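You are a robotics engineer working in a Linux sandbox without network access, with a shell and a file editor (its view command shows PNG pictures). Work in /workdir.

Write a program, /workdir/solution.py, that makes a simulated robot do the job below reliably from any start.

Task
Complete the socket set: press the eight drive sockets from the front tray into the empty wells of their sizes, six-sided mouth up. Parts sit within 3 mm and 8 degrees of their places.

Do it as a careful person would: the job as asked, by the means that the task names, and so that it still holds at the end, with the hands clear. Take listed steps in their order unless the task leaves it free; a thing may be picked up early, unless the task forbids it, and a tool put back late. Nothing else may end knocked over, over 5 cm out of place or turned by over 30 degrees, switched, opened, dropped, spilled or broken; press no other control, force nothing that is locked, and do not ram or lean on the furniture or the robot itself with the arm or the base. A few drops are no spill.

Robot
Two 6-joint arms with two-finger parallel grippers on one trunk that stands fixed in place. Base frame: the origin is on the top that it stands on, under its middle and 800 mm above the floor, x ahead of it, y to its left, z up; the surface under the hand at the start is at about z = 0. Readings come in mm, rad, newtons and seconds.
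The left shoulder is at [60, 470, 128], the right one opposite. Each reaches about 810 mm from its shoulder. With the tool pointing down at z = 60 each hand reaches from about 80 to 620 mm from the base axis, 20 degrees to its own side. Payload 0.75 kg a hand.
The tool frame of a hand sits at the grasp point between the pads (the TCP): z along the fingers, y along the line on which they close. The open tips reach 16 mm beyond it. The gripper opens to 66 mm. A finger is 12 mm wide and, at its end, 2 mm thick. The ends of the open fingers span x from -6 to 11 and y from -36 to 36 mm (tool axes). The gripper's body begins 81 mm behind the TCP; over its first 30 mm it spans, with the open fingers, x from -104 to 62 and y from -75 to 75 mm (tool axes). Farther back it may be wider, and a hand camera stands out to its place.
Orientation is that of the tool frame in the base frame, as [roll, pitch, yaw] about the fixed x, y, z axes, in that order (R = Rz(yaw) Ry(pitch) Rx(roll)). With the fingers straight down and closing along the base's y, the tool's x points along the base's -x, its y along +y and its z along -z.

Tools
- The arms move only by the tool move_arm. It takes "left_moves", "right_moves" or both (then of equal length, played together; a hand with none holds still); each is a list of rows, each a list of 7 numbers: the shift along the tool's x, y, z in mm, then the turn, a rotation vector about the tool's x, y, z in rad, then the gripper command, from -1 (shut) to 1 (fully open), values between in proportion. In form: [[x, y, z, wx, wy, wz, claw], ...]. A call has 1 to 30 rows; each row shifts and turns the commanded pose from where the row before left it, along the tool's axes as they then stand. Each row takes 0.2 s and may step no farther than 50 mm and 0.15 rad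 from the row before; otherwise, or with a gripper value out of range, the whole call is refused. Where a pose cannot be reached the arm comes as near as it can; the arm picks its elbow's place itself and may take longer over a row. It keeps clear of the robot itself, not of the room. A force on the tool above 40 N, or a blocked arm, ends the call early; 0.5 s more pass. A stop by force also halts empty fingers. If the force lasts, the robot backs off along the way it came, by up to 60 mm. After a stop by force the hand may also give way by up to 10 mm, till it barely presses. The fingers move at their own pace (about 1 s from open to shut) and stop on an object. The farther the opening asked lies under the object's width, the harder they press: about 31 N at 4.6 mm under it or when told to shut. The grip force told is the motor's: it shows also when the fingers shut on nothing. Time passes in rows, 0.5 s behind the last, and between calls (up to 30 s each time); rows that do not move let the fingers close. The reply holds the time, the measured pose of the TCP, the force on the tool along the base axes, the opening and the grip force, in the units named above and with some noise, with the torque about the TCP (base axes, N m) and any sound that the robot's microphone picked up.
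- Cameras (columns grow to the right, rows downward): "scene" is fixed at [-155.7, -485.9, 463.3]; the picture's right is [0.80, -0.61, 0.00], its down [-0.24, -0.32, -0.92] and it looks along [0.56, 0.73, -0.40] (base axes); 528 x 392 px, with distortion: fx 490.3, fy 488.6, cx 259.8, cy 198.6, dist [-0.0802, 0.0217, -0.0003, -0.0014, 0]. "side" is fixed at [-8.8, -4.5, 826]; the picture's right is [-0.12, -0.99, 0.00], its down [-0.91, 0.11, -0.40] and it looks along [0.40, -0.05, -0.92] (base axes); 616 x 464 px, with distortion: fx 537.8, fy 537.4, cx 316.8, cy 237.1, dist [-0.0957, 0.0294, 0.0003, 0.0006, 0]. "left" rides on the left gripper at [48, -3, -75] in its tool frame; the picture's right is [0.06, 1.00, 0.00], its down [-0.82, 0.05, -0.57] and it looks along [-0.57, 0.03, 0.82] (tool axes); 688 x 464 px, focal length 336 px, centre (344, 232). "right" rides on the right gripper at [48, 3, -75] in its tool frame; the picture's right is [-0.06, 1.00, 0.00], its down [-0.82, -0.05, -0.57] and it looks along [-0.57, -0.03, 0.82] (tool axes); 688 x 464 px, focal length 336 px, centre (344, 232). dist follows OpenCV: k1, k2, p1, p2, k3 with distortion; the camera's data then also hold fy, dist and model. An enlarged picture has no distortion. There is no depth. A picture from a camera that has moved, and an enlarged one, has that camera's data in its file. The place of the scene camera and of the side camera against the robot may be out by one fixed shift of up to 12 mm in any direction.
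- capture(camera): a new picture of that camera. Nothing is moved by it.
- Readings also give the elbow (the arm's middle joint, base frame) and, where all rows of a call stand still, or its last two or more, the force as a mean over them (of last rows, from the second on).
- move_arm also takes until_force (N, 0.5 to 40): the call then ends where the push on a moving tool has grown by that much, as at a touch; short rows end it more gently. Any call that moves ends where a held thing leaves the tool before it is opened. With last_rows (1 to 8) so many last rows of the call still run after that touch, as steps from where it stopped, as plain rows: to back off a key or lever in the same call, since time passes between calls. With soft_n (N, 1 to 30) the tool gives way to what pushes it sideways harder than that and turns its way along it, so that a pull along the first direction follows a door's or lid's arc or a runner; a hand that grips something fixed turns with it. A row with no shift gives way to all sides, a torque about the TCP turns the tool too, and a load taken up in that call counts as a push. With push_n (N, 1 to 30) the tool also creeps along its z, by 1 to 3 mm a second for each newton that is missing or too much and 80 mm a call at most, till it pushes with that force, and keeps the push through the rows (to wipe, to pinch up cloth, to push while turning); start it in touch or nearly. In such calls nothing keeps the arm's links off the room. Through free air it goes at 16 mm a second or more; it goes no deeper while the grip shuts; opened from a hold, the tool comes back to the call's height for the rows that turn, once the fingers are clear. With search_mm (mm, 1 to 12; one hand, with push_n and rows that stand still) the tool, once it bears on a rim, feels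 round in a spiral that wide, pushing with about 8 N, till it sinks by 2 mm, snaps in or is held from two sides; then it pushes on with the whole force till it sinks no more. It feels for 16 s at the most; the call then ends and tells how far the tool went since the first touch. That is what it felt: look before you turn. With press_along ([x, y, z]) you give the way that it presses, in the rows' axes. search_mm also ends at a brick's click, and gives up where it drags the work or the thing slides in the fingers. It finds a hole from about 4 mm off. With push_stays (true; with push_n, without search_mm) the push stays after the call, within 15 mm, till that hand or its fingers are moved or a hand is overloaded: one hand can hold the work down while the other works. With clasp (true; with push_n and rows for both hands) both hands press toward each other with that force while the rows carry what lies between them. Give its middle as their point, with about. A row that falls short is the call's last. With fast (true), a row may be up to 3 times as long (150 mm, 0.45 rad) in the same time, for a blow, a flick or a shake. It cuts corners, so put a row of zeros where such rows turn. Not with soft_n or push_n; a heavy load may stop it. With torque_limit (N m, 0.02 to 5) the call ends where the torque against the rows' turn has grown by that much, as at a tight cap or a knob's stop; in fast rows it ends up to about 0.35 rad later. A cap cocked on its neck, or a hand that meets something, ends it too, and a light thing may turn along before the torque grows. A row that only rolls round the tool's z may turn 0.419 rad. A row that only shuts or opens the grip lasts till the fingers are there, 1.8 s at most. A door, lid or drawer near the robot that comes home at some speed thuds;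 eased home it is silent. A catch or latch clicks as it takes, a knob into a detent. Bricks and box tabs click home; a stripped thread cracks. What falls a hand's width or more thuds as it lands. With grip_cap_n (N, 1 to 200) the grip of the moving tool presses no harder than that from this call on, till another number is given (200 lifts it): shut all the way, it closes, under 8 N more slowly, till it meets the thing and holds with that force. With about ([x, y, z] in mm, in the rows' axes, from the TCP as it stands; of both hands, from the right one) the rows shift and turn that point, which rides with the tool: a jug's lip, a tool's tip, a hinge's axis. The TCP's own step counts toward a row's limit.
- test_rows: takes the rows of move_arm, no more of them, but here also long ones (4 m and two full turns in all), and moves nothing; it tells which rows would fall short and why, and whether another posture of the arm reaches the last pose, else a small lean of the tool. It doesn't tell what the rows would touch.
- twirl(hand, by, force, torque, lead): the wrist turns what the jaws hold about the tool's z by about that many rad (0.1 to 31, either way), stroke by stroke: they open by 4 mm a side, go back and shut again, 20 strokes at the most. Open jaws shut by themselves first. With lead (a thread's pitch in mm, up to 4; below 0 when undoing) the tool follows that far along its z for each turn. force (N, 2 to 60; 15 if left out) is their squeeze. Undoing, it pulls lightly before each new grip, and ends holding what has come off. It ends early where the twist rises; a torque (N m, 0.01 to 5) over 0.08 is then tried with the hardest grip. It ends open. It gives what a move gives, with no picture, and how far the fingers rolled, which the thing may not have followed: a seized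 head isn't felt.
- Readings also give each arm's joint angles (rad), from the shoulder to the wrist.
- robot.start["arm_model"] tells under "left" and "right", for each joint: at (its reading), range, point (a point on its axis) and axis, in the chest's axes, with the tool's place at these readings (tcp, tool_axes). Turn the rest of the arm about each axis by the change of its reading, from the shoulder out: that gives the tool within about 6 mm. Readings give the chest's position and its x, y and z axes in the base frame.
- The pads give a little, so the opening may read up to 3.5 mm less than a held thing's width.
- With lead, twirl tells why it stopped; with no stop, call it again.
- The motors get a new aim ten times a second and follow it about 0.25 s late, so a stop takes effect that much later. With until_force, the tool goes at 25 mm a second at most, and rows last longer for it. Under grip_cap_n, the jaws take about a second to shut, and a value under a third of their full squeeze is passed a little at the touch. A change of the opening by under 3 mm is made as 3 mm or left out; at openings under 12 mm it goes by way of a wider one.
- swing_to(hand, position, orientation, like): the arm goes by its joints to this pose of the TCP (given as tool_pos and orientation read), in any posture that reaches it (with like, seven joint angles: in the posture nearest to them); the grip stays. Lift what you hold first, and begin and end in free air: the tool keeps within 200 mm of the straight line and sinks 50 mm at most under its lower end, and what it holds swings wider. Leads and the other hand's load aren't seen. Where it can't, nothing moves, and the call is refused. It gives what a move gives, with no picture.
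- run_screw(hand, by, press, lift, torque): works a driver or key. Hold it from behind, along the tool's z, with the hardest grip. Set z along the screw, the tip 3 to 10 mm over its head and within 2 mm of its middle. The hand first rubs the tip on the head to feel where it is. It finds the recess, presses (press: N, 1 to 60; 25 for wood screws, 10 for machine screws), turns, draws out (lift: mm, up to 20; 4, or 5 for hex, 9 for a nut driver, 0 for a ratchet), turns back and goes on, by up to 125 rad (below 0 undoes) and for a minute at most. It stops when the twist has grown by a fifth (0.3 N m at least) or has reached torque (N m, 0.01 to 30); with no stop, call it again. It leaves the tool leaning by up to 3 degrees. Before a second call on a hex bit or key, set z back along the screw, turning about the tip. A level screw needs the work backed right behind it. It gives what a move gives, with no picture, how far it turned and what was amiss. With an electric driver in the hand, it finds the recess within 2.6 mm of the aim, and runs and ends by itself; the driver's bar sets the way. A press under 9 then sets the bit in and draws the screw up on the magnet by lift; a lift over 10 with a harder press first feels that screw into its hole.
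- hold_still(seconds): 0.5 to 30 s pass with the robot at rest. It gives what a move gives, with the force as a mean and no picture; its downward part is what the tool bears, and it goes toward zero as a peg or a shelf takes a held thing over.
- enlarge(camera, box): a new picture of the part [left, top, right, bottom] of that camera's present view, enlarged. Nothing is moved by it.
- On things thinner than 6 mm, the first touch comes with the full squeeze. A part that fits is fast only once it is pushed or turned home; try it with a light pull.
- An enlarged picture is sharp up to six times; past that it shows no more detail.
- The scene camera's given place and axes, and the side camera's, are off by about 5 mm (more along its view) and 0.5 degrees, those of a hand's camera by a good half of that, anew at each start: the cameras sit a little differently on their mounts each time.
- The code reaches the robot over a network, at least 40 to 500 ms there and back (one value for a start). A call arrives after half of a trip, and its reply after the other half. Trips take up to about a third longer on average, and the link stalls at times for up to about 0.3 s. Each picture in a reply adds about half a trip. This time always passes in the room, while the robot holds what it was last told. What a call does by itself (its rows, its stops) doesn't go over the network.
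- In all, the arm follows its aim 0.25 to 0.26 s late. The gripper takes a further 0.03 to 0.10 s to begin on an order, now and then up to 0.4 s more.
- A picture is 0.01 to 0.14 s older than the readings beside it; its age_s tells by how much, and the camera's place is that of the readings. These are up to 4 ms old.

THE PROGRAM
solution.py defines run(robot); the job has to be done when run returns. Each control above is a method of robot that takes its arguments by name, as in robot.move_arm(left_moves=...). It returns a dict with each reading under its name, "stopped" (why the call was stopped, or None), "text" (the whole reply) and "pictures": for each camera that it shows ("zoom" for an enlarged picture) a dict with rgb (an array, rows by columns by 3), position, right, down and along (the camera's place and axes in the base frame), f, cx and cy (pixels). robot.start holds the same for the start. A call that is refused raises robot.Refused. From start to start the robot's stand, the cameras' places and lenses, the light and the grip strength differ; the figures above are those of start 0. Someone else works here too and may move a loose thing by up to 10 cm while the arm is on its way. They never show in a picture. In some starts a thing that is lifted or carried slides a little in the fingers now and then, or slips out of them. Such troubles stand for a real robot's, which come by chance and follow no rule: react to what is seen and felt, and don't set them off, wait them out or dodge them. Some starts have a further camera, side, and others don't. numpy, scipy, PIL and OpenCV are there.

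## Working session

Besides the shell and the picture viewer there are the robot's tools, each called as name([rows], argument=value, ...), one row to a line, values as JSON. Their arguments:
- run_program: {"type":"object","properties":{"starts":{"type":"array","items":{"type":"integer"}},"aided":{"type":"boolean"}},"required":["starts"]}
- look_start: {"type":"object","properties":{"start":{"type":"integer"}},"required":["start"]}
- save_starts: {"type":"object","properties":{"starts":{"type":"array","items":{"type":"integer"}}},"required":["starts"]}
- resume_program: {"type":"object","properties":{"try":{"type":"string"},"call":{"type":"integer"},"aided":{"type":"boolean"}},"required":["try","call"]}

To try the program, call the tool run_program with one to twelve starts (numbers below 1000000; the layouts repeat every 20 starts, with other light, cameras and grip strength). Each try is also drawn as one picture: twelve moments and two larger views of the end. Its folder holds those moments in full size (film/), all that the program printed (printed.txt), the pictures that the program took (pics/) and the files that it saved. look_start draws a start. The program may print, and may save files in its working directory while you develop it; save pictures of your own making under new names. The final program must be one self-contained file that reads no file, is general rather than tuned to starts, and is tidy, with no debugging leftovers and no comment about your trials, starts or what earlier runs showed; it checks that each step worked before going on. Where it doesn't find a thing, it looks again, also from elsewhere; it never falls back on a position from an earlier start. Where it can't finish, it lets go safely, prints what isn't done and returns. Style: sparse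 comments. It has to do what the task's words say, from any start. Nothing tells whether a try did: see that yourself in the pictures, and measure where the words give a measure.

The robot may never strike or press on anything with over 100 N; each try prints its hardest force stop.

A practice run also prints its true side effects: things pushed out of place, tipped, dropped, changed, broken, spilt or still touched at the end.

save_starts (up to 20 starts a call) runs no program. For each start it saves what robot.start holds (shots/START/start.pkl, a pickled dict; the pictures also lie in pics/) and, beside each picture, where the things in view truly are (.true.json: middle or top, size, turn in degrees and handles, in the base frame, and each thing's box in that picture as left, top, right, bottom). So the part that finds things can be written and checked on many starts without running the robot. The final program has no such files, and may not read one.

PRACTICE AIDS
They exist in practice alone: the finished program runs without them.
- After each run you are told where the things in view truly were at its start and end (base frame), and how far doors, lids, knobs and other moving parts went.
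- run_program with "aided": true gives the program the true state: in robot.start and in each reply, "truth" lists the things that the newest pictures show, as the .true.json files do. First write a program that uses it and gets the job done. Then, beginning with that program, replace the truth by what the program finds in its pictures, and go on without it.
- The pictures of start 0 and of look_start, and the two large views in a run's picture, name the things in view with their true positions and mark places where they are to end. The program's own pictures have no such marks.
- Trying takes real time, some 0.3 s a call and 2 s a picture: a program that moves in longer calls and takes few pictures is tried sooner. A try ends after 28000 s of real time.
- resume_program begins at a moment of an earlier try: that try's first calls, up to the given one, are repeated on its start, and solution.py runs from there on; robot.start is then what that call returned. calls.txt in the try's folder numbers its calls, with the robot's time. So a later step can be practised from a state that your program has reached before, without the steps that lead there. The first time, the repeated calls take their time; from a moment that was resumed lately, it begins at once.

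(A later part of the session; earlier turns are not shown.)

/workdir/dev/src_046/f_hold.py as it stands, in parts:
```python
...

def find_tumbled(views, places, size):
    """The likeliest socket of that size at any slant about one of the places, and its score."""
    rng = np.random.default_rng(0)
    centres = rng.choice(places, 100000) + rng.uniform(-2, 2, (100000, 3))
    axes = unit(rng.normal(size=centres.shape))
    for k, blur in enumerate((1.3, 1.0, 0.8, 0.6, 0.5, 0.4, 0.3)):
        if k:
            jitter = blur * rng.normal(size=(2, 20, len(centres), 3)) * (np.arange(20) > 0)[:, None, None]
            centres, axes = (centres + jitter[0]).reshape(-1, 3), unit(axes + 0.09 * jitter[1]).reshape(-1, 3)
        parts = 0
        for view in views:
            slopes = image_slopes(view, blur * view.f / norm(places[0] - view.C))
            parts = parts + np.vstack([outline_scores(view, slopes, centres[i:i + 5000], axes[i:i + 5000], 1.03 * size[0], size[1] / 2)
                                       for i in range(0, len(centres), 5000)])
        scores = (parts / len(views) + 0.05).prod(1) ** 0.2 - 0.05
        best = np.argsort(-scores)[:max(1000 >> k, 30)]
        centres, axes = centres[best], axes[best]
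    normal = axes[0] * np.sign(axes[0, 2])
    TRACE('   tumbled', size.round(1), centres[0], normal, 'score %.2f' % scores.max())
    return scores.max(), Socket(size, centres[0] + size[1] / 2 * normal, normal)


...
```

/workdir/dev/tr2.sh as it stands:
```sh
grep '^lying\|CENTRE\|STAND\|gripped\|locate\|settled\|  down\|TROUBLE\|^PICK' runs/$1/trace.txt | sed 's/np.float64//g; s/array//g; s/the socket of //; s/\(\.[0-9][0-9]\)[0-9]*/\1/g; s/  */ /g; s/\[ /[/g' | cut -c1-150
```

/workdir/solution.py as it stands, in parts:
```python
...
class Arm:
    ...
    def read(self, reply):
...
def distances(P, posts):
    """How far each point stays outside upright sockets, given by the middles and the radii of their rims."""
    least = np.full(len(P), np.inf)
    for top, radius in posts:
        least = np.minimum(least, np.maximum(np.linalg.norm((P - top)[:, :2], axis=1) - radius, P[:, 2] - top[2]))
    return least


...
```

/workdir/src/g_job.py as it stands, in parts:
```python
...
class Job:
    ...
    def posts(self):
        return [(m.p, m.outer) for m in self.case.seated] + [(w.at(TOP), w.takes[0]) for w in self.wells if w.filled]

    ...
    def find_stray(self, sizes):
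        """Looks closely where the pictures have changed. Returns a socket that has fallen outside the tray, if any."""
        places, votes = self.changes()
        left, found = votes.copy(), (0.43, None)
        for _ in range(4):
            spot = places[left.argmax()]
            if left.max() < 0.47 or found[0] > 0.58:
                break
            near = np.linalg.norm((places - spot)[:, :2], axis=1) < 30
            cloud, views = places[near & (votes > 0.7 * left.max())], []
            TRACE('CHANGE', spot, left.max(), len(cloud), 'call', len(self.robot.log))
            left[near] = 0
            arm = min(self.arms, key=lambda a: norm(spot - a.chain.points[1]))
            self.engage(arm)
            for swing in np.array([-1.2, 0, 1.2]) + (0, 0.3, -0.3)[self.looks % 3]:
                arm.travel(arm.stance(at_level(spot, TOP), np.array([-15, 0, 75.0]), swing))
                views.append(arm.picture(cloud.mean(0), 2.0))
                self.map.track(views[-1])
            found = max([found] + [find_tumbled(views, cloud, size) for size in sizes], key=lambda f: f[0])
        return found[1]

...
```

run_program(starts=[27,33,34,35,36,37,38,39])

```text
start 27: the program ran to its end; ended at 1167 s after 750 calls; force stops 0; side effects: none; picture: runs/046_start27/film.png
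truly, at the start (base frame, mm): three-eighths drive socket middle [261.0, 58.0, 23.0], turned -90.0 degrees; three-eighths drive socket middle [260.0, -114.0, 23.0], turned -90.0 degrees; three-eighths drive socket middle [260.0, -28.0, 23.0], turned 83.0 degrees; three-eighths drive socket middle [279.0, 101.0, 21.0], turned 83.0 degrees; three-eighths drive socket middle [260.0, -200.0, 21.0], turned 78.0 degrees; three-eighths drive socket middle [278.0, -71.0, 21.0], turned 87.0 degrees; quarter drive socket middle [279.0, 15.0, 20.0], turned 80.0 degrees; quarter drive socket middle [270.0, -166.0, 20.0], turned -9.0 degrees; small ratchet reversing lever middle [351.0, 94.0, 36.0], turned to -24.0 degrees (shut -24.0, open 24.0); small ratchet middle [352.0, 52.0, 30.0], turned -90.0 degrees; small ratchet release button middle [352.0, 113.0, 36.0], slid to -0.0 (shut 0.0, open 2.0); large ratchet reversing lever middle [419.0, 92.0, 36.0], turned to -24.0 degrees (shut -24.0, open 24.0); spinner handle middle [385.0, 43.0, 24.0], turned -102.0 degrees; large ratchet middle [420.0, 31.0, 28.0], turned -90.0 degrees; large ratchet release button middle [421.0, 116.0, 36.0], slid to -0.0 (shut 0.0, open 2.0); quarter drive socket middle [351.0, 168.0, 26.0], turned 150.0 degrees
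truly, at the end (base frame, mm): three-eighths drive socket middle [458.0, -20.0, 23.0], turned -70.0 degrees; three-eighths drive socket middle [458.0, 47.0, 23.0], turned -59.0 degrees; three-eighths drive socket middle [460.0, -106.0, 23.0], turned 105.0 degrees; three-eighths drive socket middle [462.0, 124.0, 25.0], turned 54.0 degrees; three-eighths drive socket middle [463.0, -201.0, 25.0], turned 122.0 degrees; three-eighths drive socket middle [437.0, 167.0, 25.0], turned 154.0 degrees; quarter drive socket middle [275.0, -269.0, 26.0], turned 10.0 degrees; quarter drive socket middle [228.0, 170.0, 26.0], turned 25.0 degrees; quarter drive socket middle [292.0, -268.0, 26.0], turned 153.0 degrees; quarter drive socket middle [310.0, -268.0, 26.0], turned 87.0 degrees; quarter drive socket middle [259.0, -268.0, 26.0], turned -12.0 degrees; quarter drive socket middle [244.0, -268.0, 26.0], turned 159.0 degrees; quarter drive socket middle [329.0, -268.0, 26.0], turned -115.0 degrees; quarter drive socket middle [229.0, -268.0, 26.0], turned -173.0 degrees; quarter drive socket middle [350.0, -268.0, 26.0], turned 6.0 degrees; flange nut middle [260.0, 232.0, 23.0], turned -90.0 degrees
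truly, parts that move: small ratchet reversing lever turns from -24 (shut) to 24 (open) degrees: -24 at the start, -24 to -24 on the way, -24 at the end; small ratchet release button slides from 0 (shut) to 2 (open) mm: -0 at the start, -0 to -0 on the way, -0 at the end; large ratchet reversing lever turns from -24 (shut) to 24 (open) degrees: -24 at the start, -24 to -24 on the way, -24 at the end; large ratchet release button slides from 0 (shut) to 2 (open) mm: -0 at the start, -0 to -0 on the way, -0 at the end
a move fell short: stopped in row 13 (left hand): the held thing left the tool; the commanded pose is now the measured one
the socket of 11 x 25 mm goes back for a new grasp
a move fell short: stopped in row 6 (left hand): the held thing left the tool; the commanded pose is now the measured one
all 8 sockets are seated

start 33: the program ran to its end; ended at 692 s after 507 calls; force stops 0; side effects: none; picture: runs/046_start33/film.png
truly, at the start (base frame, mm): three-eighths drive socket middle [261.0, 108.0, 23.0], turned -90.0 degrees; three-eighths drive socket middle [260.0, -64.0, 23.0], turned -90.0 degrees; three-eighths drive socket middle [260.0, 22.0, 23.0], turned 83.0 degrees; three-eighths drive socket middle [279.0, 151.0, 21.0], turned 83.0 degrees; three-eighths drive socket middle [260.0, -150.0, 21.0], turned 78.0 degrees; three-eighths drive socket middle [278.0, -21.0, 21.0], turned 87.0 degrees; quarter drive socket middle [279.0, 65.0, 20.0], turned 80.0 degrees; quarter drive socket middle [270.0, -116.0, 20.0], turned -9.0 degrees; small ratchet reversing lever middle [351.0, 144.0, 36.0], turned to -24.0 degrees (shut -24.0, open 24.0); small ratchet release button middle [352.0, 163.0, 36.0], slid to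 -0.0 (shut 0.0, open 2.0); small ratchet middle [352.0, 102.0, 30.0], turned -90.0 degrees; large ratchet reversing lever middle [419.0, 142.0, 36.0], turned to -24.0 degrees (shut -24.0, open 24.0); large ratchet release button middle [421.0, 166.0, 36.0], slid to -0.0 (shut 0.0, open 2.0); spinner handle middle [385.0, 93.0, 24.0], turned -102.0 degrees; large ratchet middle [420.0, 81.0, 28.0], turned -90.0 degrees; quarter drive socket middle [329.0, 220.0, 26.0], turned -42.0 degrees
truly, at the end (base frame, mm): three-eighths drive socket middle [458.0, 29.0, 23.0], turned -122.0 degrees; three-eighths drive socket middle [458.0, 97.0, 23.0], turned -118.0 degrees; three-eighths drive socket middle [459.0, -56.0, 23.0], turned 101.0 degrees; three-eighths drive socket middle [462.0, 175.0, 25.0], turned 48.0 degrees; three-eighths drive socket middle [463.0, -151.0, 25.0], turned 111.0 degrees; three-eighths drive socket middle [438.0, 217.0, 25.0], turned 151.0 degrees; quarter drive socket middle [275.0, -218.0, 26.0], turned 11.0 degrees; quarter drive socket middle [228.0, 220.0, 26.0], turned 61.0 degrees; flange nut middle [260.0, 282.0, 23.0], turned -90.0 degrees; wide stud washer middle [260.0, 282.0, 19.0], turned -90.0 degrees; flange nut middle [371.0, 278.0, 23.0], turned -90.0 degrees; steel parts dish middle [270.0, -430.0, 21.0], turned -90.0 degrees; wide stud washer middle [371.0, 278.0, 19.0], turned -90.0 degrees; quarter drive socket middle [291.0, 220.0, 26.0], turned 88.0 degrees; quarter drive socket middle [274.0, 220.0, 26.0], turned 90.0 degrees; quarter drive socket middle [310.0, 220.0, 26.0], turned 89.0 degrees
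truly, parts that move: small ratchet reversing lever turns from -24 (shut) to 24 (open) degrees: -24 at the start, -24 to -24 on the way, -24 at the end; small ratchet release button slides from 0 (shut) to 2 (open) mm: -0 at the start, -0 to -0 on the way, -0 at the end; large ratchet reversing lever turns from -24 (shut) to 24 (open) degrees: -24 at the start, -24 to -24 on the way, -24 at the end; large ratchet release button slides from 0 (shut) to 2 (open) mm: -0 at the start, -0 to -0 on the way, -0 at the end
all 8 sockets are seated

start 34: the program ran to its end; ended at 736 s after 589 calls; force stops 0; side effects: none; picture: runs/046_start34/film.png
truly, at the start (base frame, mm): three-eighths drive socket middle [261.0, 108.0, 23.0], turned -90.0 degrees; three-eighths drive socket middle [260.0, -64.0, 23.0], turned -90.0 degrees; three-eighths drive socket middle [260.0, 22.0, 23.0], turned 83.0 degrees; three-eighths drive socket middle [279.0, 151.0, 21.0], turned 83.0 degrees; three-eighths drive socket middle [260.0, -150.0, 21.0], turned 78.0 degrees; three-eighths drive socket middle [278.0, -21.0, 21.0], turned 87.0 degrees; quarter drive socket middle [279.0, 65.0, 20.0], turned 80.0 degrees; quarter drive socket middle [270.0, -116.0, 20.0], turned -9.0 degrees; nylon pouch middle [383.0, -106.0, 28.0]; quarter drive socket middle [310.0, -218.0, 26.0], turned 87.0 degrees; quarter drive socket middle [329.0, -218.0, 26.0], turned -115.0 degrees; quarter drive socket middle [292.0, -218.0, 26.0], turned 153.0 degrees; quarter drive socket middle [350.0, -218.0, 26.0], turned 6.0 degrees; small ratchet release button middle [352.0, 163.0, 36.0], slid to -0.0 (shut 0.0, open 2.0); small ratchet reversing lever middle [351.0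, 144.0, 36.0], turned to -24.0 degrees (shut -24.0, open 24.0); quarter drive socket middle [259.0, -218.0, 26.0], turned -12.0 degrees
truly, at the end (base frame, mm): three-eighths drive socket middle [458.0, 29.0, 23.0], turned -127.0 degrees; three-eighths drive socket middle [458.0, 97.0, 23.0], turned -112.0 degrees; three-eighths drive socket middle [460.0, -56.0, 23.0], turned 102.0 degrees; three-eighths drive socket middle [461.0, 174.0, 25.0], turned 43.0 degrees; three-eighths drive socket middle [463.0, -151.0, 25.0], turned 59.0 degrees; three-eighths drive socket middle [438.0, 217.0, 25.0], turned 144.0 degrees; quarter drive socket middle [275.0, -218.0, 26.0], turned 12.0 degrees; quarter drive socket middle [229.0, 220.0, 26.0], turned 62.0 degrees; flange nut middle [260.0, 282.0, 23.0], turned -90.0 degrees; wide stud washer middle [260.0, 282.0, 19.0], turned -90.0 degrees; flange nut middle [371.0, 278.0, 23.0], turned -90.0 degrees; steel parts dish middle [270.0, -430.0, 21.0], turned -90.0 degrees; wide stud washer middle [371.0, 278.0, 19.0], turned -90.0 degrees; quarter drive socket middle [292.0, -218.0, 26.0], turned 153.0 degrees; quarter drive socket middle [310.0, -218.0, 26.0], turned 87.0 degrees; quarter drive socket middle [291.0, 220.0, 26.0], turned 88.0 degrees
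truly, parts that move: small ratchet release button slides from 0 (shut) to 2 (open) mm: -0 at the start, -0 to -0 on the way, -0 at the end; small ratchet reversing lever turns from -24 (shut) to 24 (open) degrees: -24 at the start, -24 to -24 on the way, -24 at the end; large ratchet release button slides from 0 (shut) to 2 (open) mm: -0 at the start, -0 to -0 on the way, -0 at the end; large ratchet reversing lever turns from -24 (shut) to 24 (open) degrees: -24 at the start, -24 to -24 on the way, -24 at the end
a move fell short: stopped in row 6 (right hand): the held thing left the tool; the commanded pose is now the measured one
all 8 sockets are seated

start 35: the program ran to its end; ended at 760 s after 567 calls; force stops 0; side effects: none; picture: runs/046_start35/film.png
truly, at the start (base frame, mm): three-eighths drive socket middle [261.0, 108.0, 23.0], turned -90.0 degrees; three-eighths drive socket middle [260.0, -64.0, 23.0], turned -90.0 degrees; three-eighths drive socket middle [260.0, 22.0, 23.0], turned 83.0 degrees; three-eighths drive socket middle [279.0, 151.0, 21.0], turned 83.0 degrees; three-eighths drive socket middle [260.0, -150.0, 21.0], turned 78.0 degrees; three-eighths drive socket middle [278.0, -21.0, 21.0], turned 87.0 degrees; quarter drive socket middle [279.0, 65.0, 20.0], turned 80.0 degrees; quarter drive socket middle [270.0, -116.0, 20.0], turned -9.0 degrees; small ratchet reversing lever middle [351.0, 144.0, 36.0], turned to -24.0 degrees (shut -24.0, open 24.0); small ratchet release button middle [352.0, 163.0, 36.0], slid to -0.0 (shut 0.0, open 2.0); small ratchet middle [352.0, 102.0, 30.0], turned -90.0 degrees; large ratchet reversing lever middle [419.0, 142.0, 36.0], turned to -24.0 degrees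 (shut -24.0, open 24.0); large ratchet release button middle [421.0, 166.0, 36.0], slid to -0.0 (shut 0.0, open 2.0); quarter drive socket middle [329.0, 220.0, 26.0], turned -42.0 degrees; quarter drive socket middle [310.0, 220.0, 26.0], turned 89.0 degrees; quarter drive socket middle [351.0, 218.0, 26.0], turned 150.0 degrees
truly, at the end (base frame, mm): three-eighths drive socket middle [458.0, 30.0, 23.0], turned -126.0 degrees; three-eighths drive socket middle [459.0, 97.0, 23.0], turned -111.0 degrees; three-eighths drive socket middle [460.0, -56.0, 23.0], turned 99.0 degrees; three-eighths drive socket middle [462.0, 174.0, 25.0], turned 46.0 degrees; three-eighths drive socket middle [463.0, -151.0, 25.0], turned 109.0 degrees; three-eighths drive socket middle [438.0, 218.0, 25.0], turned 150.0 degrees; quarter drive socket middle [275.0, -218.0, 26.0], turned 8.0 degrees; quarter drive socket middle [228.0, 220.0, 26.0], turned 61.0 degrees; flange nut middle [260.0, 282.0, 23.0], turned -90.0 degrees; wide stud washer middle [260.0, 282.0, 19.0], turned -90.0 degrees; flange nut middle [371.0, 278.0, 23.0], turned -90.0 degrees; quarter drive socket middle [292.0, -218.0, 26.0], turned 153.0 degrees; steel parts dish middle [270.0, -430.0, 21.0], turned -90.0 degrees; quarter drive socket middle [310.0, -218.0, 26.0], turned 87.0 degrees; quarter drive socket middle [259.0, -218.0, 26.0], turned -12.0 degrees; quarter drive socket middle [329.0, -218.0, 26.0], turned -115.0 degrees
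truly, parts that move: small ratchet reversing lever turns from -24 (shut) to 24 (open) degrees: -24 at the start, -24 to -24 on the way, -24 at the end; small ratchet release button slides from 0 (shut) to 2 (open) mm: -0 at the start, -0 to -0 on the way, -0 at the end; large ratchet reversing lever turns from -24 (shut) to 24 (open) degrees: -24 at the start, -24 to -24 on the way, -24 at the end; large ratchet release button slides from 0 (shut) to 2 (open) mm: -0 at the start, -0 to -0 on the way, -0 at the end
all 8 sockets are seated

start 36: the program ran to its end; ended at 644 s after 510 calls; force stops 0; side effects: none; picture: runs/046_start36/film.png
truly, at the start (base frame, mm): three-eighths drive socket middle [261.0, 108.0, 23.0], turned -90.0 degrees; three-eighths drive socket middle [260.0, -64.0, 23.0], turned -90.0 degrees; three-eighths drive socket middle [260.0, 22.0, 23.0], turned 83.0 degrees; three-eighths drive socket middle [279.0, 151.0, 21.0], turned 83.0 degrees; three-eighths drive socket middle [260.0, -150.0, 21.0], turned 78.0 degrees; three-eighths drive socket middle [278.0, -21.0, 21.0], turned 87.0 degrees; quarter drive socket middle [279.0, 65.0, 20.0], turned 80.0 degrees; quarter drive socket middle [270.0, -116.0, 20.0], turned -9.0 degrees; small ratchet release button middle [352.0, 163.0, 36.0], slid to -0.0 (shut 0.0, open 2.0); large ratchet release button middle [421.0, 166.0, 36.0], slid to -0.0 (shut 0.0, open 2.0); small ratchet reversing lever middle [351.0, 144.0, 36.0], turned to -24.0 degrees (shut -24.0, open 24.0); large ratchet reversing lever middle [419.0, 142.0, 36.0], turned to -24.0 degrees (shut -24.0, open 24.0); three-eighths drive socket middle [378.0, 219.0, 25.0], turned -111.0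 degrees; three-eighths drive socket middle [398.0, 218.0, 25.0], turned 164.0 degrees; quarter drive socket middle [351.0, 218.0, 26.0], turned 150.0 degrees; three-eighths drive socket middle [418.0, 217.0, 25.0], turned 129.0 degrees
truly, at the end (base frame, mm): three-eighths drive socket middle [458.0, 30.0, 23.0], turned -121.0 degrees; three-eighths drive socket middle [459.0, 96.0, 23.0], turned -108.0 degrees; three-eighths drive socket middle [460.0, -56.0, 23.0], turned 102.0 degrees; three-eighths drive socket middle [462.0, 175.0, 25.0], turned 51.0 degrees; three-eighths drive socket middle [463.0, -151.0, 25.0], turned 107.0 degrees; three-eighths drive socket middle [438.0, 217.0, 25.0], turned 150.0 degrees; quarter drive socket middle [275.0, -218.0, 26.0], turned 10.0 degrees; quarter drive socket middle [229.0, 220.0, 26.0], turned 62.0 degrees; flange nut middle [260.0, 282.0, 23.0], turned -90.0 degrees; wide stud washer middle [260.0, 282.0, 19.0], turned -90.0 degrees; flange nut middle [371.0, 278.0, 23.0], turned -90.0 degrees; wide stud washer middle [371.0, 278.0, 19.0], turned -90.0 degrees; steel parts dish middle [270.0, -430.0, 21.0], turned -90.0 degrees; quarter drive socket middle [291.0, 220.0, 26.0], turned 88.0 degrees; quarter drive socket middle [310.0, 220.0, 26.0], turned 89.0 degrees; quarter drive socket middle [274.0, 220.0, 26.0], turned 90.0 degrees
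truly, parts that move: small ratchet release button slides from 0 (shut) to 2 (open) mm: -0 at the start, -0 to -0 on the way, -0 at the end; large ratchet release button slides from 0 (shut) to 2 (open) mm: -0 at the start, -0 to -0 on the way, -0 at the end; small ratchet reversing lever turns from -24 (shut) to 24 (open) degrees: -24 at the start, -24 to -24 on the way, -24 at the end; large ratchet reversing lever turns from -24 (shut) to 24 (open) degrees: -24 at the start, -24 to -24 on the way, -24 at the end
all 8 sockets are seated

start 37: the program ran to its end; ended at 849 s after 561 calls; force stops 0; side effects: none; picture: runs/046_start37/film.png
truly, at the start (base frame, mm): three-eighths drive socket middle [261.0, 108.0, 23.0], turned -90.0 degrees; three-eighths drive socket middle [260.0, -64.0, 23.0], turned -90.0 degrees; three-eighths drive socket middle [260.0, 22.0, 23.0], turned 83.0 degrees; three-eighths drive socket middle [279.0, 151.0, 21.0], turned 83.0 degrees; three-eighths drive socket middle [260.0, -150.0, 21.0], turned 78.0 degrees; three-eighths drive socket middle [278.0, -21.0, 21.0], turned 87.0 degrees; quarter drive socket middle [279.0, 65.0, 20.0], turned 80.0 degrees; quarter drive socket middle [270.0, -116.0, 20.0], turned -9.0 degrees; small ratchet reversing lever middle [351.0, 144.0, 36.0], turned to -24.0 degrees (shut -24.0, open 24.0); small ratchet release button middle [352.0, 163.0, 36.0], slid to -0.0 (shut 0.0, open 2.0); small ratchet middle [352.0, 102.0, 30.0], turned -90.0 degrees; large ratchet reversing lever middle [419.0, 142.0, 36.0], turned to -24.0 degrees (shut -24.0, open 24.0); nylon pouch middle [383.0, -106.0, 28.0]; large ratchet release button middle [421.0, 166.0, 36.0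], slid to -0.0 (shut 0.0, open 2.0); quarter drive socket middle [310.0, -218.0, 26.0], turned 87.0 degrees; quarter drive socket middle [329.0, -218.0, 26.0], turned -115.0 degrees
truly, at the end (base frame, mm): three-eighths drive socket middle [458.0, 29.0, 23.0], turned -121.0 degrees; three-eighths drive socket middle [459.0, 96.0, 23.0], turned -111.0 degrees; three-eighths drive socket middle [459.0, -56.0, 23.0], turned 98.0 degrees; three-eighths drive socket middle [462.0, 174.0, 25.0], turned 48.0 degrees; three-eighths drive socket middle [463.0, -151.0, 25.0], turned 110.0 degrees; three-eighths drive socket middle [438.0, 217.0, 25.0], turned 149.0 degrees; quarter drive socket middle [275.0, -218.0, 26.0], turned 10.0 degrees; quarter drive socket middle [229.0, 221.0, 26.0], turned 62.0 degrees; flange nut middle [260.0, 282.0, 23.0], turned -90.0 degrees; wide stud washer middle [260.0, 282.0, 19.0], turned -90.0 degrees; flange nut middle [371.0, 278.0, 23.0], turned -90.0 degrees; steel parts dish middle [270.0, -430.0, 21.0], turned -90.0 degrees; wide stud washer middle [371.0, 278.0, 19.0], turned -90.0 degrees; quarter drive socket middle [294.0, -218.0, 26.0], turned 153.0 degrees; quarter drive socket middle [310.0, -218.0, 26.0], turned 87.0 degrees; quarter drive socket middle [259.0, -218.0, 26.0], turned -12.0 degrees
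truly, parts that move: small ratchet reversing lever turns from -24 (shut) to 24 (open) degrees: -24 at the start, -24 to -24 on the way, -24 at the end; small ratchet release button slides from 0 (shut) to 2 (open) mm: -0 at the start, -0 to -0 on the way, -0 at the end; large ratchet reversing lever turns from -24 (shut) to 24 (open) degrees: -24 at the start, -24 to -24 on the way, -24 at the end; large ratchet release button slides from 0 (shut) to 2 (open) mm: -0 at the start, -0 to -0 on the way, -0 at the end
all 8 sockets are seated

start 38: the program ran to its end; ended at 802 s after 552 calls; force stops 0; side effects: none; picture: runs/046_start38/film.png
truly, at the start (base frame, mm): three-eighths drive socket middle [261.0, 108.0, 23.0], turned -90.0 degrees; three-eighths drive socket middle [260.0, -64.0, 23.0], turned -90.0 degrees; three-eighths drive socket middle [260.0, 22.0, 23.0], turned 83.0 degrees; three-eighths drive socket middle [279.0, 151.0, 21.0], turned 83.0 degrees; three-eighths drive socket middle [260.0, -150.0, 21.0], turned 78.0 degrees; three-eighths drive socket middle [278.0, -21.0, 21.0], turned 87.0 degrees; quarter drive socket middle [279.0, 65.0, 20.0], turned 80.0 degrees; quarter drive socket middle [270.0, -116.0, 20.0], turned -9.0 degrees; quarter drive socket middle [310.0, -218.0, 26.0], turned 87.0 degrees; quarter drive socket middle [329.0, -218.0, 26.0], turned -115.0 degrees; nylon pouch middle [383.0, -106.0, 28.0]; quarter drive socket middle [292.0, -218.0, 26.0], turned 153.0 degrees; quarter drive socket middle [350.0, -218.0, 26.0], turned 6.0 degrees; quarter drive socket middle [259.0, -218.0, 26.0], turned -12.0 degrees; three-eighths drive socket middle [390.0, -218.0, 25.0], turned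 120.0 degrees; quarter drive socket middle [244.0, -218.0, 26.0], turned 159.0 degrees
truly, at the end (base frame, mm): three-eighths drive socket middle [458.0, 29.0, 23.0], turned -121.0 degrees; three-eighths drive socket middle [459.0, 96.0, 23.0], turned -110.0 degrees; three-eighths drive socket middle [460.0, -56.0, 23.0], turned 102.0 degrees; three-eighths drive socket middle [462.0, 174.0, 25.0], turned 50.0 degrees; three-eighths drive socket middle [463.0, -151.0, 25.0], turned 109.0 degrees; three-eighths drive socket middle [437.0, 217.0, 25.0], turned 148.0 degrees; quarter drive socket middle [275.0, -218.0, 26.0], turned 12.0 degrees; quarter drive socket middle [228.0, 220.0, 26.0], turned 60.0 degrees; flange nut middle [260.0, 282.0, 23.0], turned -90.0 degrees; wide stud washer middle [260.0, 282.0, 19.0], turned -90.0 degrees; flange nut middle [371.0, 278.0, 23.0], turned -90.0 degrees; steel parts dish middle [270.0, -430.0, 21.0], turned -90.0 degrees; quarter drive socket middle [292.0, -218.0, 26.0], turned 153.0 degrees; wide stud washer middle [371.0, 278.0, 19.0], turned -90.0 degrees; quarter drive socket middle [310.0, -218.0, 26.0], turned 87.0 degrees; quarter drive socket middle [259.0, -218.0, 26.0], turned -12.0 degrees
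truly, parts that move: small ratchet reversing lever turns from -24 (shut) to 24 (open) degrees: -24 at the start, -24 to -24 on the way, -24 at the end; small ratchet release button slides from 0 (shut) to 2 (open) mm: -0 at the start, -0 to -0 on the way, -0 at the end; large ratchet release button slides from 0 (shut) to 2 (open) mm: -0 at the start, -0 to -0 on the way, -0 at the end; large ratchet reversing lever turns from -24 (shut) to 24 (open) degrees: -24 at the start, -24 to -24 on the way, -24 at the end
all 8 sockets are seated

start 39: the program ran to its end; ended at 1317 s after 935 calls; force stops 0; side effects: none; picture: runs/046_start39/film.png
truly, at the start (base frame, mm): three-eighths drive socket middle [261.0, 108.0, 23.0], turned -90.0 degrees; three-eighths drive socket middle [260.0, -64.0, 23.0], turned -90.0 degrees; three-eighths drive socket middle [260.0, 22.0, 23.0], turned 83.0 degrees; three-eighths drive socket middle [279.0, 151.0, 21.0], turned 83.0 degrees; three-eighths drive socket middle [260.0, -150.0, 21.0], turned 78.0 degrees; three-eighths drive socket middle [278.0, -21.0, 21.0], turned 87.0 degrees; quarter drive socket middle [279.0, 65.0, 20.0], turned 80.0 degrees; quarter drive socket middle [270.0, -116.0, 20.0], turned -9.0 degrees; small ratchet reversing lever middle [351.0, 144.0, 36.0], turned to -24.0 degrees (shut -24.0, open 24.0); small ratchet release button middle [352.0, 163.0, 36.0], slid to -0.0 (shut 0.0, open 2.0); small ratchet middle [352.0, 102.0, 30.0], turned -90.0 degrees; large ratchet reversing lever middle [419.0, 142.0, 36.0], turned to -24.0 degrees (shut -24.0, open 24.0); large ratchet release button middle [421.0, 166.0, 36.0], slid to -0.0 (shut 0.0, open 2.0);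 quarter drive socket middle [329.0, 220.0, 26.0], turned -42.0 degrees; quarter drive socket middle [310.0, 220.0, 26.0], turned 89.0 degrees; quarter drive socket middle [351.0, 218.0, 26.0], turned 150.0 degrees
truly, at the end (base frame, mm): three-eighths drive socket middle [458.0, 30.0, 23.0], turned -121.0 degrees; three-eighths drive socket middle [459.0, 97.0, 23.0], turned -109.0 degrees; three-eighths drive socket middle [460.0, -56.0, 23.0], turned 100.0 degrees; three-eighths drive socket middle [461.0, 175.0, 25.0], turned 48.0 degrees; three-eighths drive socket middle [463.0, -151.0, 25.0], turned 109.0 degrees; three-eighths drive socket middle [438.0, 217.0, 25.0], turned 150.0 degrees; quarter drive socket middle [275.0, -218.0, 26.0], turned 75.0 degrees; quarter drive socket middle [228.0, 220.0, 26.0], turned 61.0 degrees; flange nut middle [260.0, 282.0, 23.0], turned -90.0 degrees; wide stud washer middle [260.0, 282.0, 19.0], turned -90.0 degrees; flange nut middle [371.0, 278.0, 23.0], turned -90.0 degrees; steel parts dish middle [270.0, -430.0, 21.0], turned -90.0 degrees; wide stud washer middle [371.0, 278.0, 19.0], turned -90.0 degrees; quarter drive socket middle [292.0, -218.0, 26.0], turned 153.0 degrees; quarter drive socket middle [310.0, -218.0, 26.0], turned 87.0 degrees; quarter drive socket middle [259.0, -218.0, 26.0], turned -12.0 degrees
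truly, parts that move: small ratchet reversing lever turns from -24 (shut) to 24 (open) degrees: -24 at the start, -24 to -24 on the way, -24 at the end; small ratchet release button slides from 0 (shut) to 2 (open) mm: -0 at the start, -0 to -0 on the way, -0 at the end; large ratchet reversing lever turns from -24 (shut) to 24 (open) degrees: -24 at the start, -24 to -24 on the way, -24 at the end; large ratchet release button slides from 0 (shut) to 2 (open) mm: -0 at the start, -0 to -0 on the way, -0 at the end
a move fell short: stopped in row 16 (right hand): the held thing left the tool; the commanded pose is now the measured one
a move fell short: stopped in row 6 (right hand): the held thing left the tool; the commanded pose is now the measured one
all 8 sockets are seated
```

```bash
cd /workdir; for s in 27 34 39; do echo == $s; grep '^lying\|CHANGE\|tumbled\|TAKE\|blocked\|STAND\|gripped\|TROUBLE\|^PICK' runs/046_start$s/trace.txt | sed 's/np.float64//g; s/array//g; s/the socket of //; s/\(\.[0-9][0-9]\)[0-9]*/\1/g; s/  */ /g; s/\[ /[/g' | cut -c1-140; done
```

```text
== 27
PICK 14 x 27 mm left lean 5 [276.18 -71.22 34.75] call 105
PICK 25 x 30 mm left lean 14 [258.3 -114.4 37.72] call 152
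TROUBLE a move fell short: stopped in row 13 (left hand): the held thing left the tool; the commanded pose is now the measured one call 165
CHANGE [322.09 -45.46 47.6 ] 0.78 322 call 237
 tumbled [12.3 30.1] [339.85 -50.83 49.47] [0.19 0.01 0.98] score 0.59
TAKE right [339.85 -50.83 48.4 ] [-0.08 1. 0. ] [0. 0. -1.] 24.8 14 merit 31.1 call 246
 gripped 24.5 [0.42 0.06 -1.61]
PICK 19 x 27 mm left lean 0 [276.38 101.95 34.34] call 296
PICK 22 x 30 mm right lean 0 [257.85 -27.24 37.66] call 345
PICK 14 x 25 mm right lean 0 [276.71 15.88 32.65] call 409
PICK 18 x 27 mm right lean 0 [258.68 -199.33 34.65] call 465
PICK 28 x 30 mm right lean 10 [258.52 58.81 37.64] call 513
PICK 11 x 25 mm right lean 0 [268.92 -164.83 32.64] call 560
TROUBLE 11 x 25 mm goes back for a new grasp call 573
PICK 11 x 25 mm left lean 0 [272.4 -24.43 32.63] call 612
PICK 25 x 30 mm left lean 5 [273.09 -75.77 37.64] call 666
TROUBLE a move fell short: stopped in row 6 (left hand): the held thing left the tool; the commanded pose is now the measured one call 678
PICK 25 x 30 mm left lean 7 [276.82 -78.22 37.62] call 697
== 34
PICK 19 x 27 mm left lean 0 [281.92 150.8 34.82] call 108
PICK 25 x 30 mm left lean 2 [261.79 -64.05 37.9 ] call 157
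PICK 28 x 30 mm left lean 9 [263.61 107.89 38. ] call 219
PICK 12 x 25 mm left lean 15 [271.89 -115.72 32.89] call 279
PICK 14 x 27 mm left lean 0 [279.95 -21.14 34.95] call 337
PICK 14 x 25 mm right lean 3 [281.37 64.84 33.06] call 386
PICK 22 x 30 mm right lean 3 [262.17 21.92 38.04] call 445
PICK 18 x 27 mm right lean 0 [261.43 -150.18 34.64] call 495
TROUBLE a move fell short: stopped in row 6 (right hand): the held thing left the tool; the commanded pose is now the measured one call 509
PICK 18 x 27 mm right lean 0 [260.11 -149.94 34.8 ] call 528
== 39
PICK 28 x 30 mm left lean 9 [257.87 105.96 37.96] call 108
PICK 14 x 27 mm left lean 0 [275.11 -22.97 34.9 ] call 160
PICK 25 x 30 mm left lean 2 [257.22 -66.08 37.82] call 206
PICK 19 x 27 mm left lean 0 [275.88 148.95 34.8 ] call 251
PICK 12 x 25 mm left lean 15 [267.71 -117.71 32.87] call 300
PICK 14 x 25 mm right lean 2 [275.89 63.04 33.07] call 348
TROUBLE a move fell short: stopped in row 16 (right hand): the held thing left the tool; the commanded pose is now the measured one call 361
CHANGE [444.68 180.01 27.6 ] 0.64 36 call 433
 tumbled [7. 25.5] [448.9 168.46 28.52] [0.94 0.2 0.29] score 0.34
CHANGE [436.68 36.01 27.6 ] 0.60 43 call 442
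 tumbled [7. 25.5] [441.12 41.66 25.5 ] [0.95 -0.15 0.27] score 0.28
CHANGE [440.68 108.01 27.6 ] 0.48 20 call 451
 tumbled [7. 25.5] [435.93 91.57 36.5 ] [0.11 -0.99 0. ] score 0.32
PICK 22 x 30 mm right lean 3 [257.58 19.93 37.76] call 461
PICK 18 x 27 mm right lean 0 [257.93 -151.81 34.73] call 515
lying [7. 25.5] [286.7 -134.8 14.7] [0.6 -0.8 -0. ] score 0.60 rings [0.01 0.11] [((0.24), ([306., 175.]))]
TAKE right [282.9 -129.74 9.6 ] [-0.8 -0.6 0. ] [0. 0. -1.] 14.0 14 merit 6.3 call 591
 gripped 13.6 [-0.39 1.85 0.81]
lying [7. 25.5] [270.2 -7.8 14.7] [-0. -1. -0.] score 0.57 rings [0. 0.16] [((0.22), ([248., -26.]))]
STAND 14 x 25 mm right [270.15 -20.51 14.73] [-0. -1. -0.] call 639
 gripped 13.6 call 652
TROUBLE a move fell short: stopped in row 6 (right hand): the held thing left the tool; the commanded pose is now the measured one call 653
CHANGE [440.68 -55.99 27.6 ] 0.67 24 call 725
 tumbled [7. 25.5] [452.36 -51.82 28.46] [0.38 0.83 0.41] score 0.29
CHANGE [444.68 180.01 27.6 ] 0.64 41 call 735
 tumbled [7. 25.5] [449.11 168.51 28.88] [0.94 0.22 0.27] score 0.34
CHANGE [436.68 32.01 27.6 ] 0.63 37 call 745
 tumbled [7. 25.5] [437.03 40.02 38.22] [0.22 0.73 0.65] score 0.29
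CHANGE [444.68 -151.99 31.6 ] 0.54 35 call 754
 tumbled [7. 25.5] [451.74 -152.52 55.07] [-0.41 -0.28 0.87] score 0.40
lying [7. 25.5] [270.6 -19.3 14.7] [-0. -1. -0.] score 0.71 rings [0. 0.17] [((0.28), ([307., -176.]))]
TAKE right [270.62 -19.28 9.6 ] [-1. 0. 0.] [0. 0. -1.] 14.0 14 merit 6.8 call 791
 gripped 13.6 [0.88 -0.09 -0.75]
lying [7. 25.5] [270.2 -0.3 14.7] [-0.07 -1. -0. ] score 0.58 rings [0.04 0.16] [((0.26), ([248., -26.]))]
STAND 14 x 25 mm right [269.29 -12.98 14.73] [-0.07 -1. -0. ] call 840
 gripped 13.6 call 852
PICK 14 x 25 mm right lean 0 [267.01 0.58 32.91] call 883
```

View /workdir/runs/046_start39/film.png

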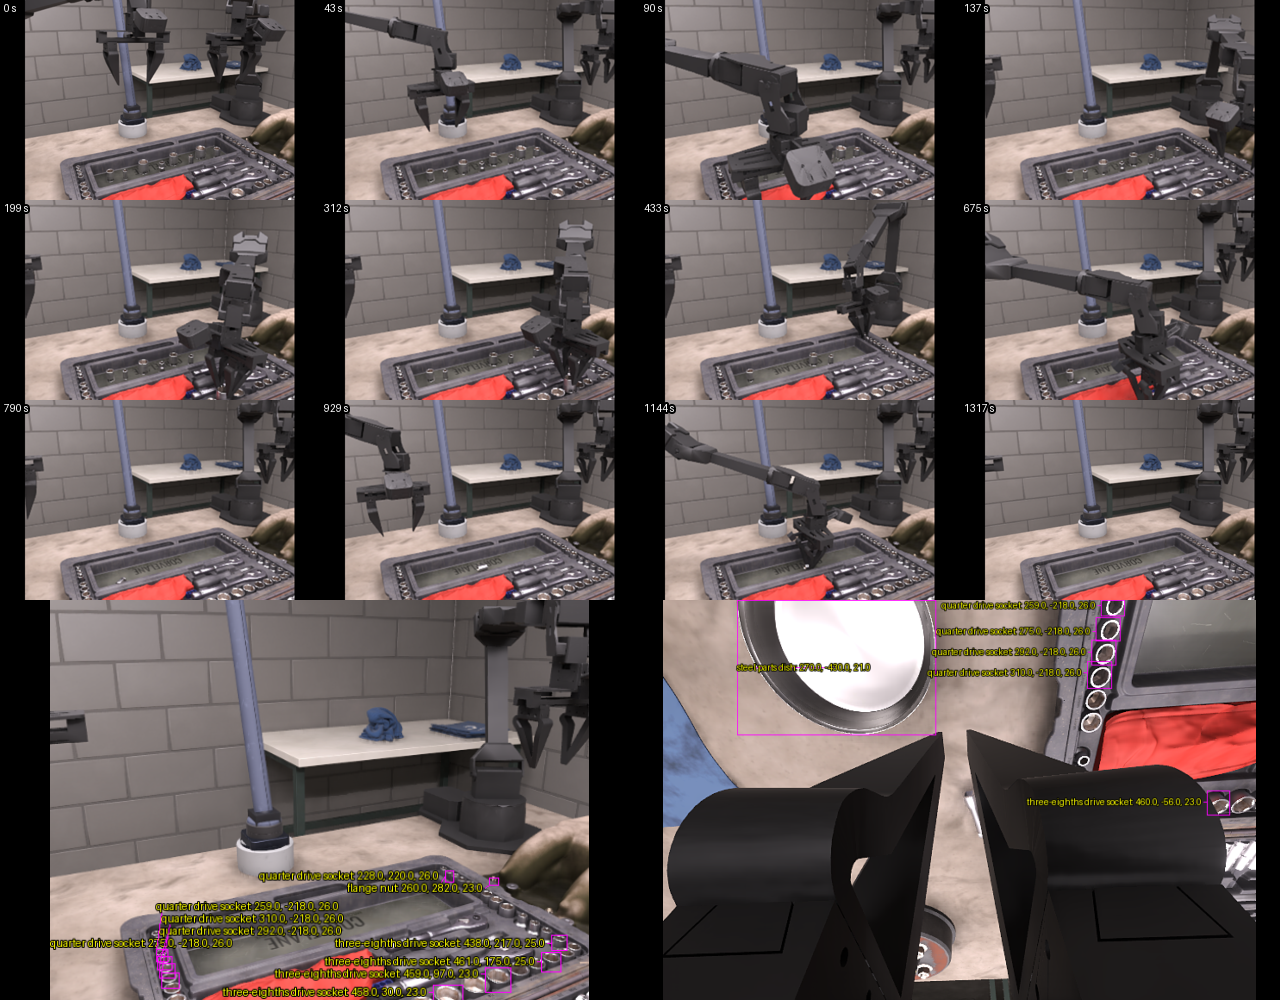

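```bash
cd /workdir && python - <<'E'
p='src/f_hold.py'
s=open(p).read()
s=s.replace('''def find_tumbled(views, places, size):
    """The likeliest socket of that size at any slant about one of the places, and its score."""''','''def find_tumbled(views, places, size, posts):
    """The likeliest socket of that size at any slant about one of the places, clear of the posts, and its score."""''')
s=s.replace('''        scores = (parts / len(views) + 0.05).prod(1) ** 0.2 - 0.05
''','''        scores = ((parts / len(views) + 0.05).prod(1) ** 0.2 - 0.05) * (distances(centres, posts) > size[0] / 2)
''')
open(p,'w').write(s)
p='src/g_job.py'
s=open(p).read()
s=s.replace("find_tumbled(views, cloud, size) for","find_tumbled(views, cloud, size, self.posts()) for")
open(p,'w').write(s)
E
sh dev/final.sh && python -c "import solution" && wc solution.py && awk 'length>125{print FILENAME": "FNR": "length}' solution.py; grep -n "TRACE\|KEEP\|TRUTH\|open(\|pickle\|truth" solution.py
python - <<'E'
import ast,collections
src=open('/workdir/solution.py').read()
t=ast.parse(src)
# unused locals / functions / attributes
names=collections.Counter(); attrs=collections.Counter(); attr_store=collections.Counter()
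for n in ast.walk(t):
    if isinstance(n,ast.Name) and isinstance(n.ctx,ast.Load): names[n.id]+=1
    if isinstance(n,ast.Attribute):
        (attrs if isinstance(n.ctx,ast.Load) else attr_store)[n.attr]+=1
for n in ast.walk(t):
    if isinstance(n,(ast.FunctionDef,ast.ClassDef)) and not names[n.name] and not attrs[n.name] and not n.name.startswith('__'): print('unused def',n.name)
    if isinstance(n,ast.FunctionDef):
        st={x.id for x in ast.walk(n) if isinstance(x,ast.Name) and isinstance(x.ctx,ast.Store)}|{a.arg for a in n.args.args}
        ld={x.id for x in ast.walk(n) if isinstance(x,ast.Name) and isinstance(x.ctx,ast.Load)}
        u=st-ld-{'_','self'}
        if u: print('unused in',n.name,u)
for a in attr_store:
    if not attrs[a]: print('attr never read',a)
for n in t.body:
    if isinstance(n,ast.Assign):
        for x in n.targets:
            if isinstance(x,ast.Name) and not names[x.id]: print('const unused',x.id)
    if isinstance(n,(ast.Import,ast.ImportFrom)):
        for a in n.names:
            if not names[a.asname or a.name]: print('import unused',a.name)
E
```

```text
 1674 10514 81100 solution.py
solution.py: 414: 127
solution.py: 492: 137
solution.py: 699: 134
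solution.py: 892: 131
solution.py: 974: 130
solution.py: 1008: 126
solution.py: 1037: 135
solution.py: 1076: 128
solution.py: 1260: 126
solution.py: 1271: 128
solution.py: 1292: 126
solution.py: 1378: 130
solution.py: 1447: 132
solution.py: 1544: 136
solution.py: 1611: 136
unused def run
attr never read squeeze
```

```bash
cd /workdir && for f in src/*.py; do awk -v f=$f 'length>120 && $0 !~ /^ *(TRACE|KEEP)\(/ {print f":"FNR": "$0}' $f; done
```

```text
src/c_arm.py:54:         weights = [((points[1] + points[2]) / 2, 1.0, 2), ((points[2] + points[4]) / 2, 0.8, 4), ((points[4] + p) / 2, 0.8, 6)]
src/c_arm.py:132:                 lead = np.clip(lead + np.sign(q - before) * np.minimum(0.5 * SLACK, 3 * np.abs(q - before)), -0.35 * SLACK, 0.35 * SLACK)
src/d_map.py:50:         sights = [(index[view], j, rim.middle, rim.rays[::2]) for j, mark in enumerate(marks) for view, rim in mark.seen]
src/d_map.py:65:             J = sparse.csr_matrix(((J * w[:, None]).ravel(), columns.ravel(), np.arange(len(r) + 1) * 10), (len(r), size))
src/d_map.py:99:             misfit = [np.median(np.abs(rim_misfit(v.C, v.R, rim.rays, rim.middle, mark.p, mark.mid, v.f)[0])) for v, rim in mark.seen]
src/e_case.py:109:         ok = visible(view, np.dstack([*(lo[:, None, None] + np.indices(flat.shape) / scale), np.full(flat.shape, guess[2])]))[i, j]
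src/f_hold.py:25:     return centres[:, None, None] + np.stack([line + radius * side, line - radius * side] + [arc + t * axis for t in stations], 1)
src/f_hold.py:59:     rings = lying_scores(views, middle[None], [angle], radius, np.r_[-grooves, grooves], 0.25)[0, 0, 2:].reshape(2, -1).max(1)
src/f_hold.py:89:             parts = parts + np.vstack([outline_scores(view, slopes, centres[i:i + 5000], axes[i:i + 5000], 1.03 * size[0], size[1] / 2)
src/f_hold.py:130:         socket.bore = max(rim.outer - np.arange(0.7, 2.0, 0.05), key=lambda r: circle_scores(view, slopes, r, self.top, normal))
src/g_job.py:156:         places = np.array([self.case.tray(x, y) for x, y in grid(np.arange(-TRAY[0], TRAY[0], 2), np.arange(-span, span, 2))])
src/g_job.py:168:         """Takes the survey's pictures anew. Returns the places that a fallen socket may have, and how much each has changed."""
src/g_job.py:189:                 change, weight = (telling * np.nan_to_num(new.sample(places, image)) for image in differences(old, new, free))
src/g_job.py:211:             found = max([found] + [find_tumbled(views, cloud, size, self.posts()) for size in sizes], key=lambda f: f[0])
src/g_job.py:277:             attitudes = [turn(TILT * np.cross(out, UP)) @ hold.upright(yaw) for yaw in (along, heading)] + [hold.upright(heading)]
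src/g_job.py:292:         """Feels the socket's foot into the well, as far as the fingers can follow. Returns its height over the mouth."""
src/g_job.py:350:         return max(spots, key=lambda p: min([norm((p - s.top)[:2]) - s.radius for s in others] + [35]) - 0.02 * norm(p - spots[28]))
src/g_job.py:407:             grasps = [g for g in grasps if norm(g.goal - grasp.goal) + 12 * norm(np.cross(g.R[:, 1], grasp.R[:, 1])) > 4]
src/g_job.py:438:             merit = 2 * min(room, 2) + 0.2 * gap + 0.6 * min(goal[2], TOP + 3) - 15 * min(endwise, sidewise) - 2 * endwise
src/g_job.py:448:             width, extent = (socket.length, 0.5 * socket.radius) if by_ends else (2 * socket.radius, 0.25 * socket.length)
src/g_job.py:451:             goal = at_level(socket.middle + (shift * extent + pitch * (socket.radius - 3)) * level_way(yaw), FLOOR + 2 + 5 * abs(pitch))
src/g_job.py:521:             if (np.abs(self.case.local(socket.middle - self.case.tray())) < 22).all() and abs(self.case.local(socket.normal)[1]) > 0.95:
```

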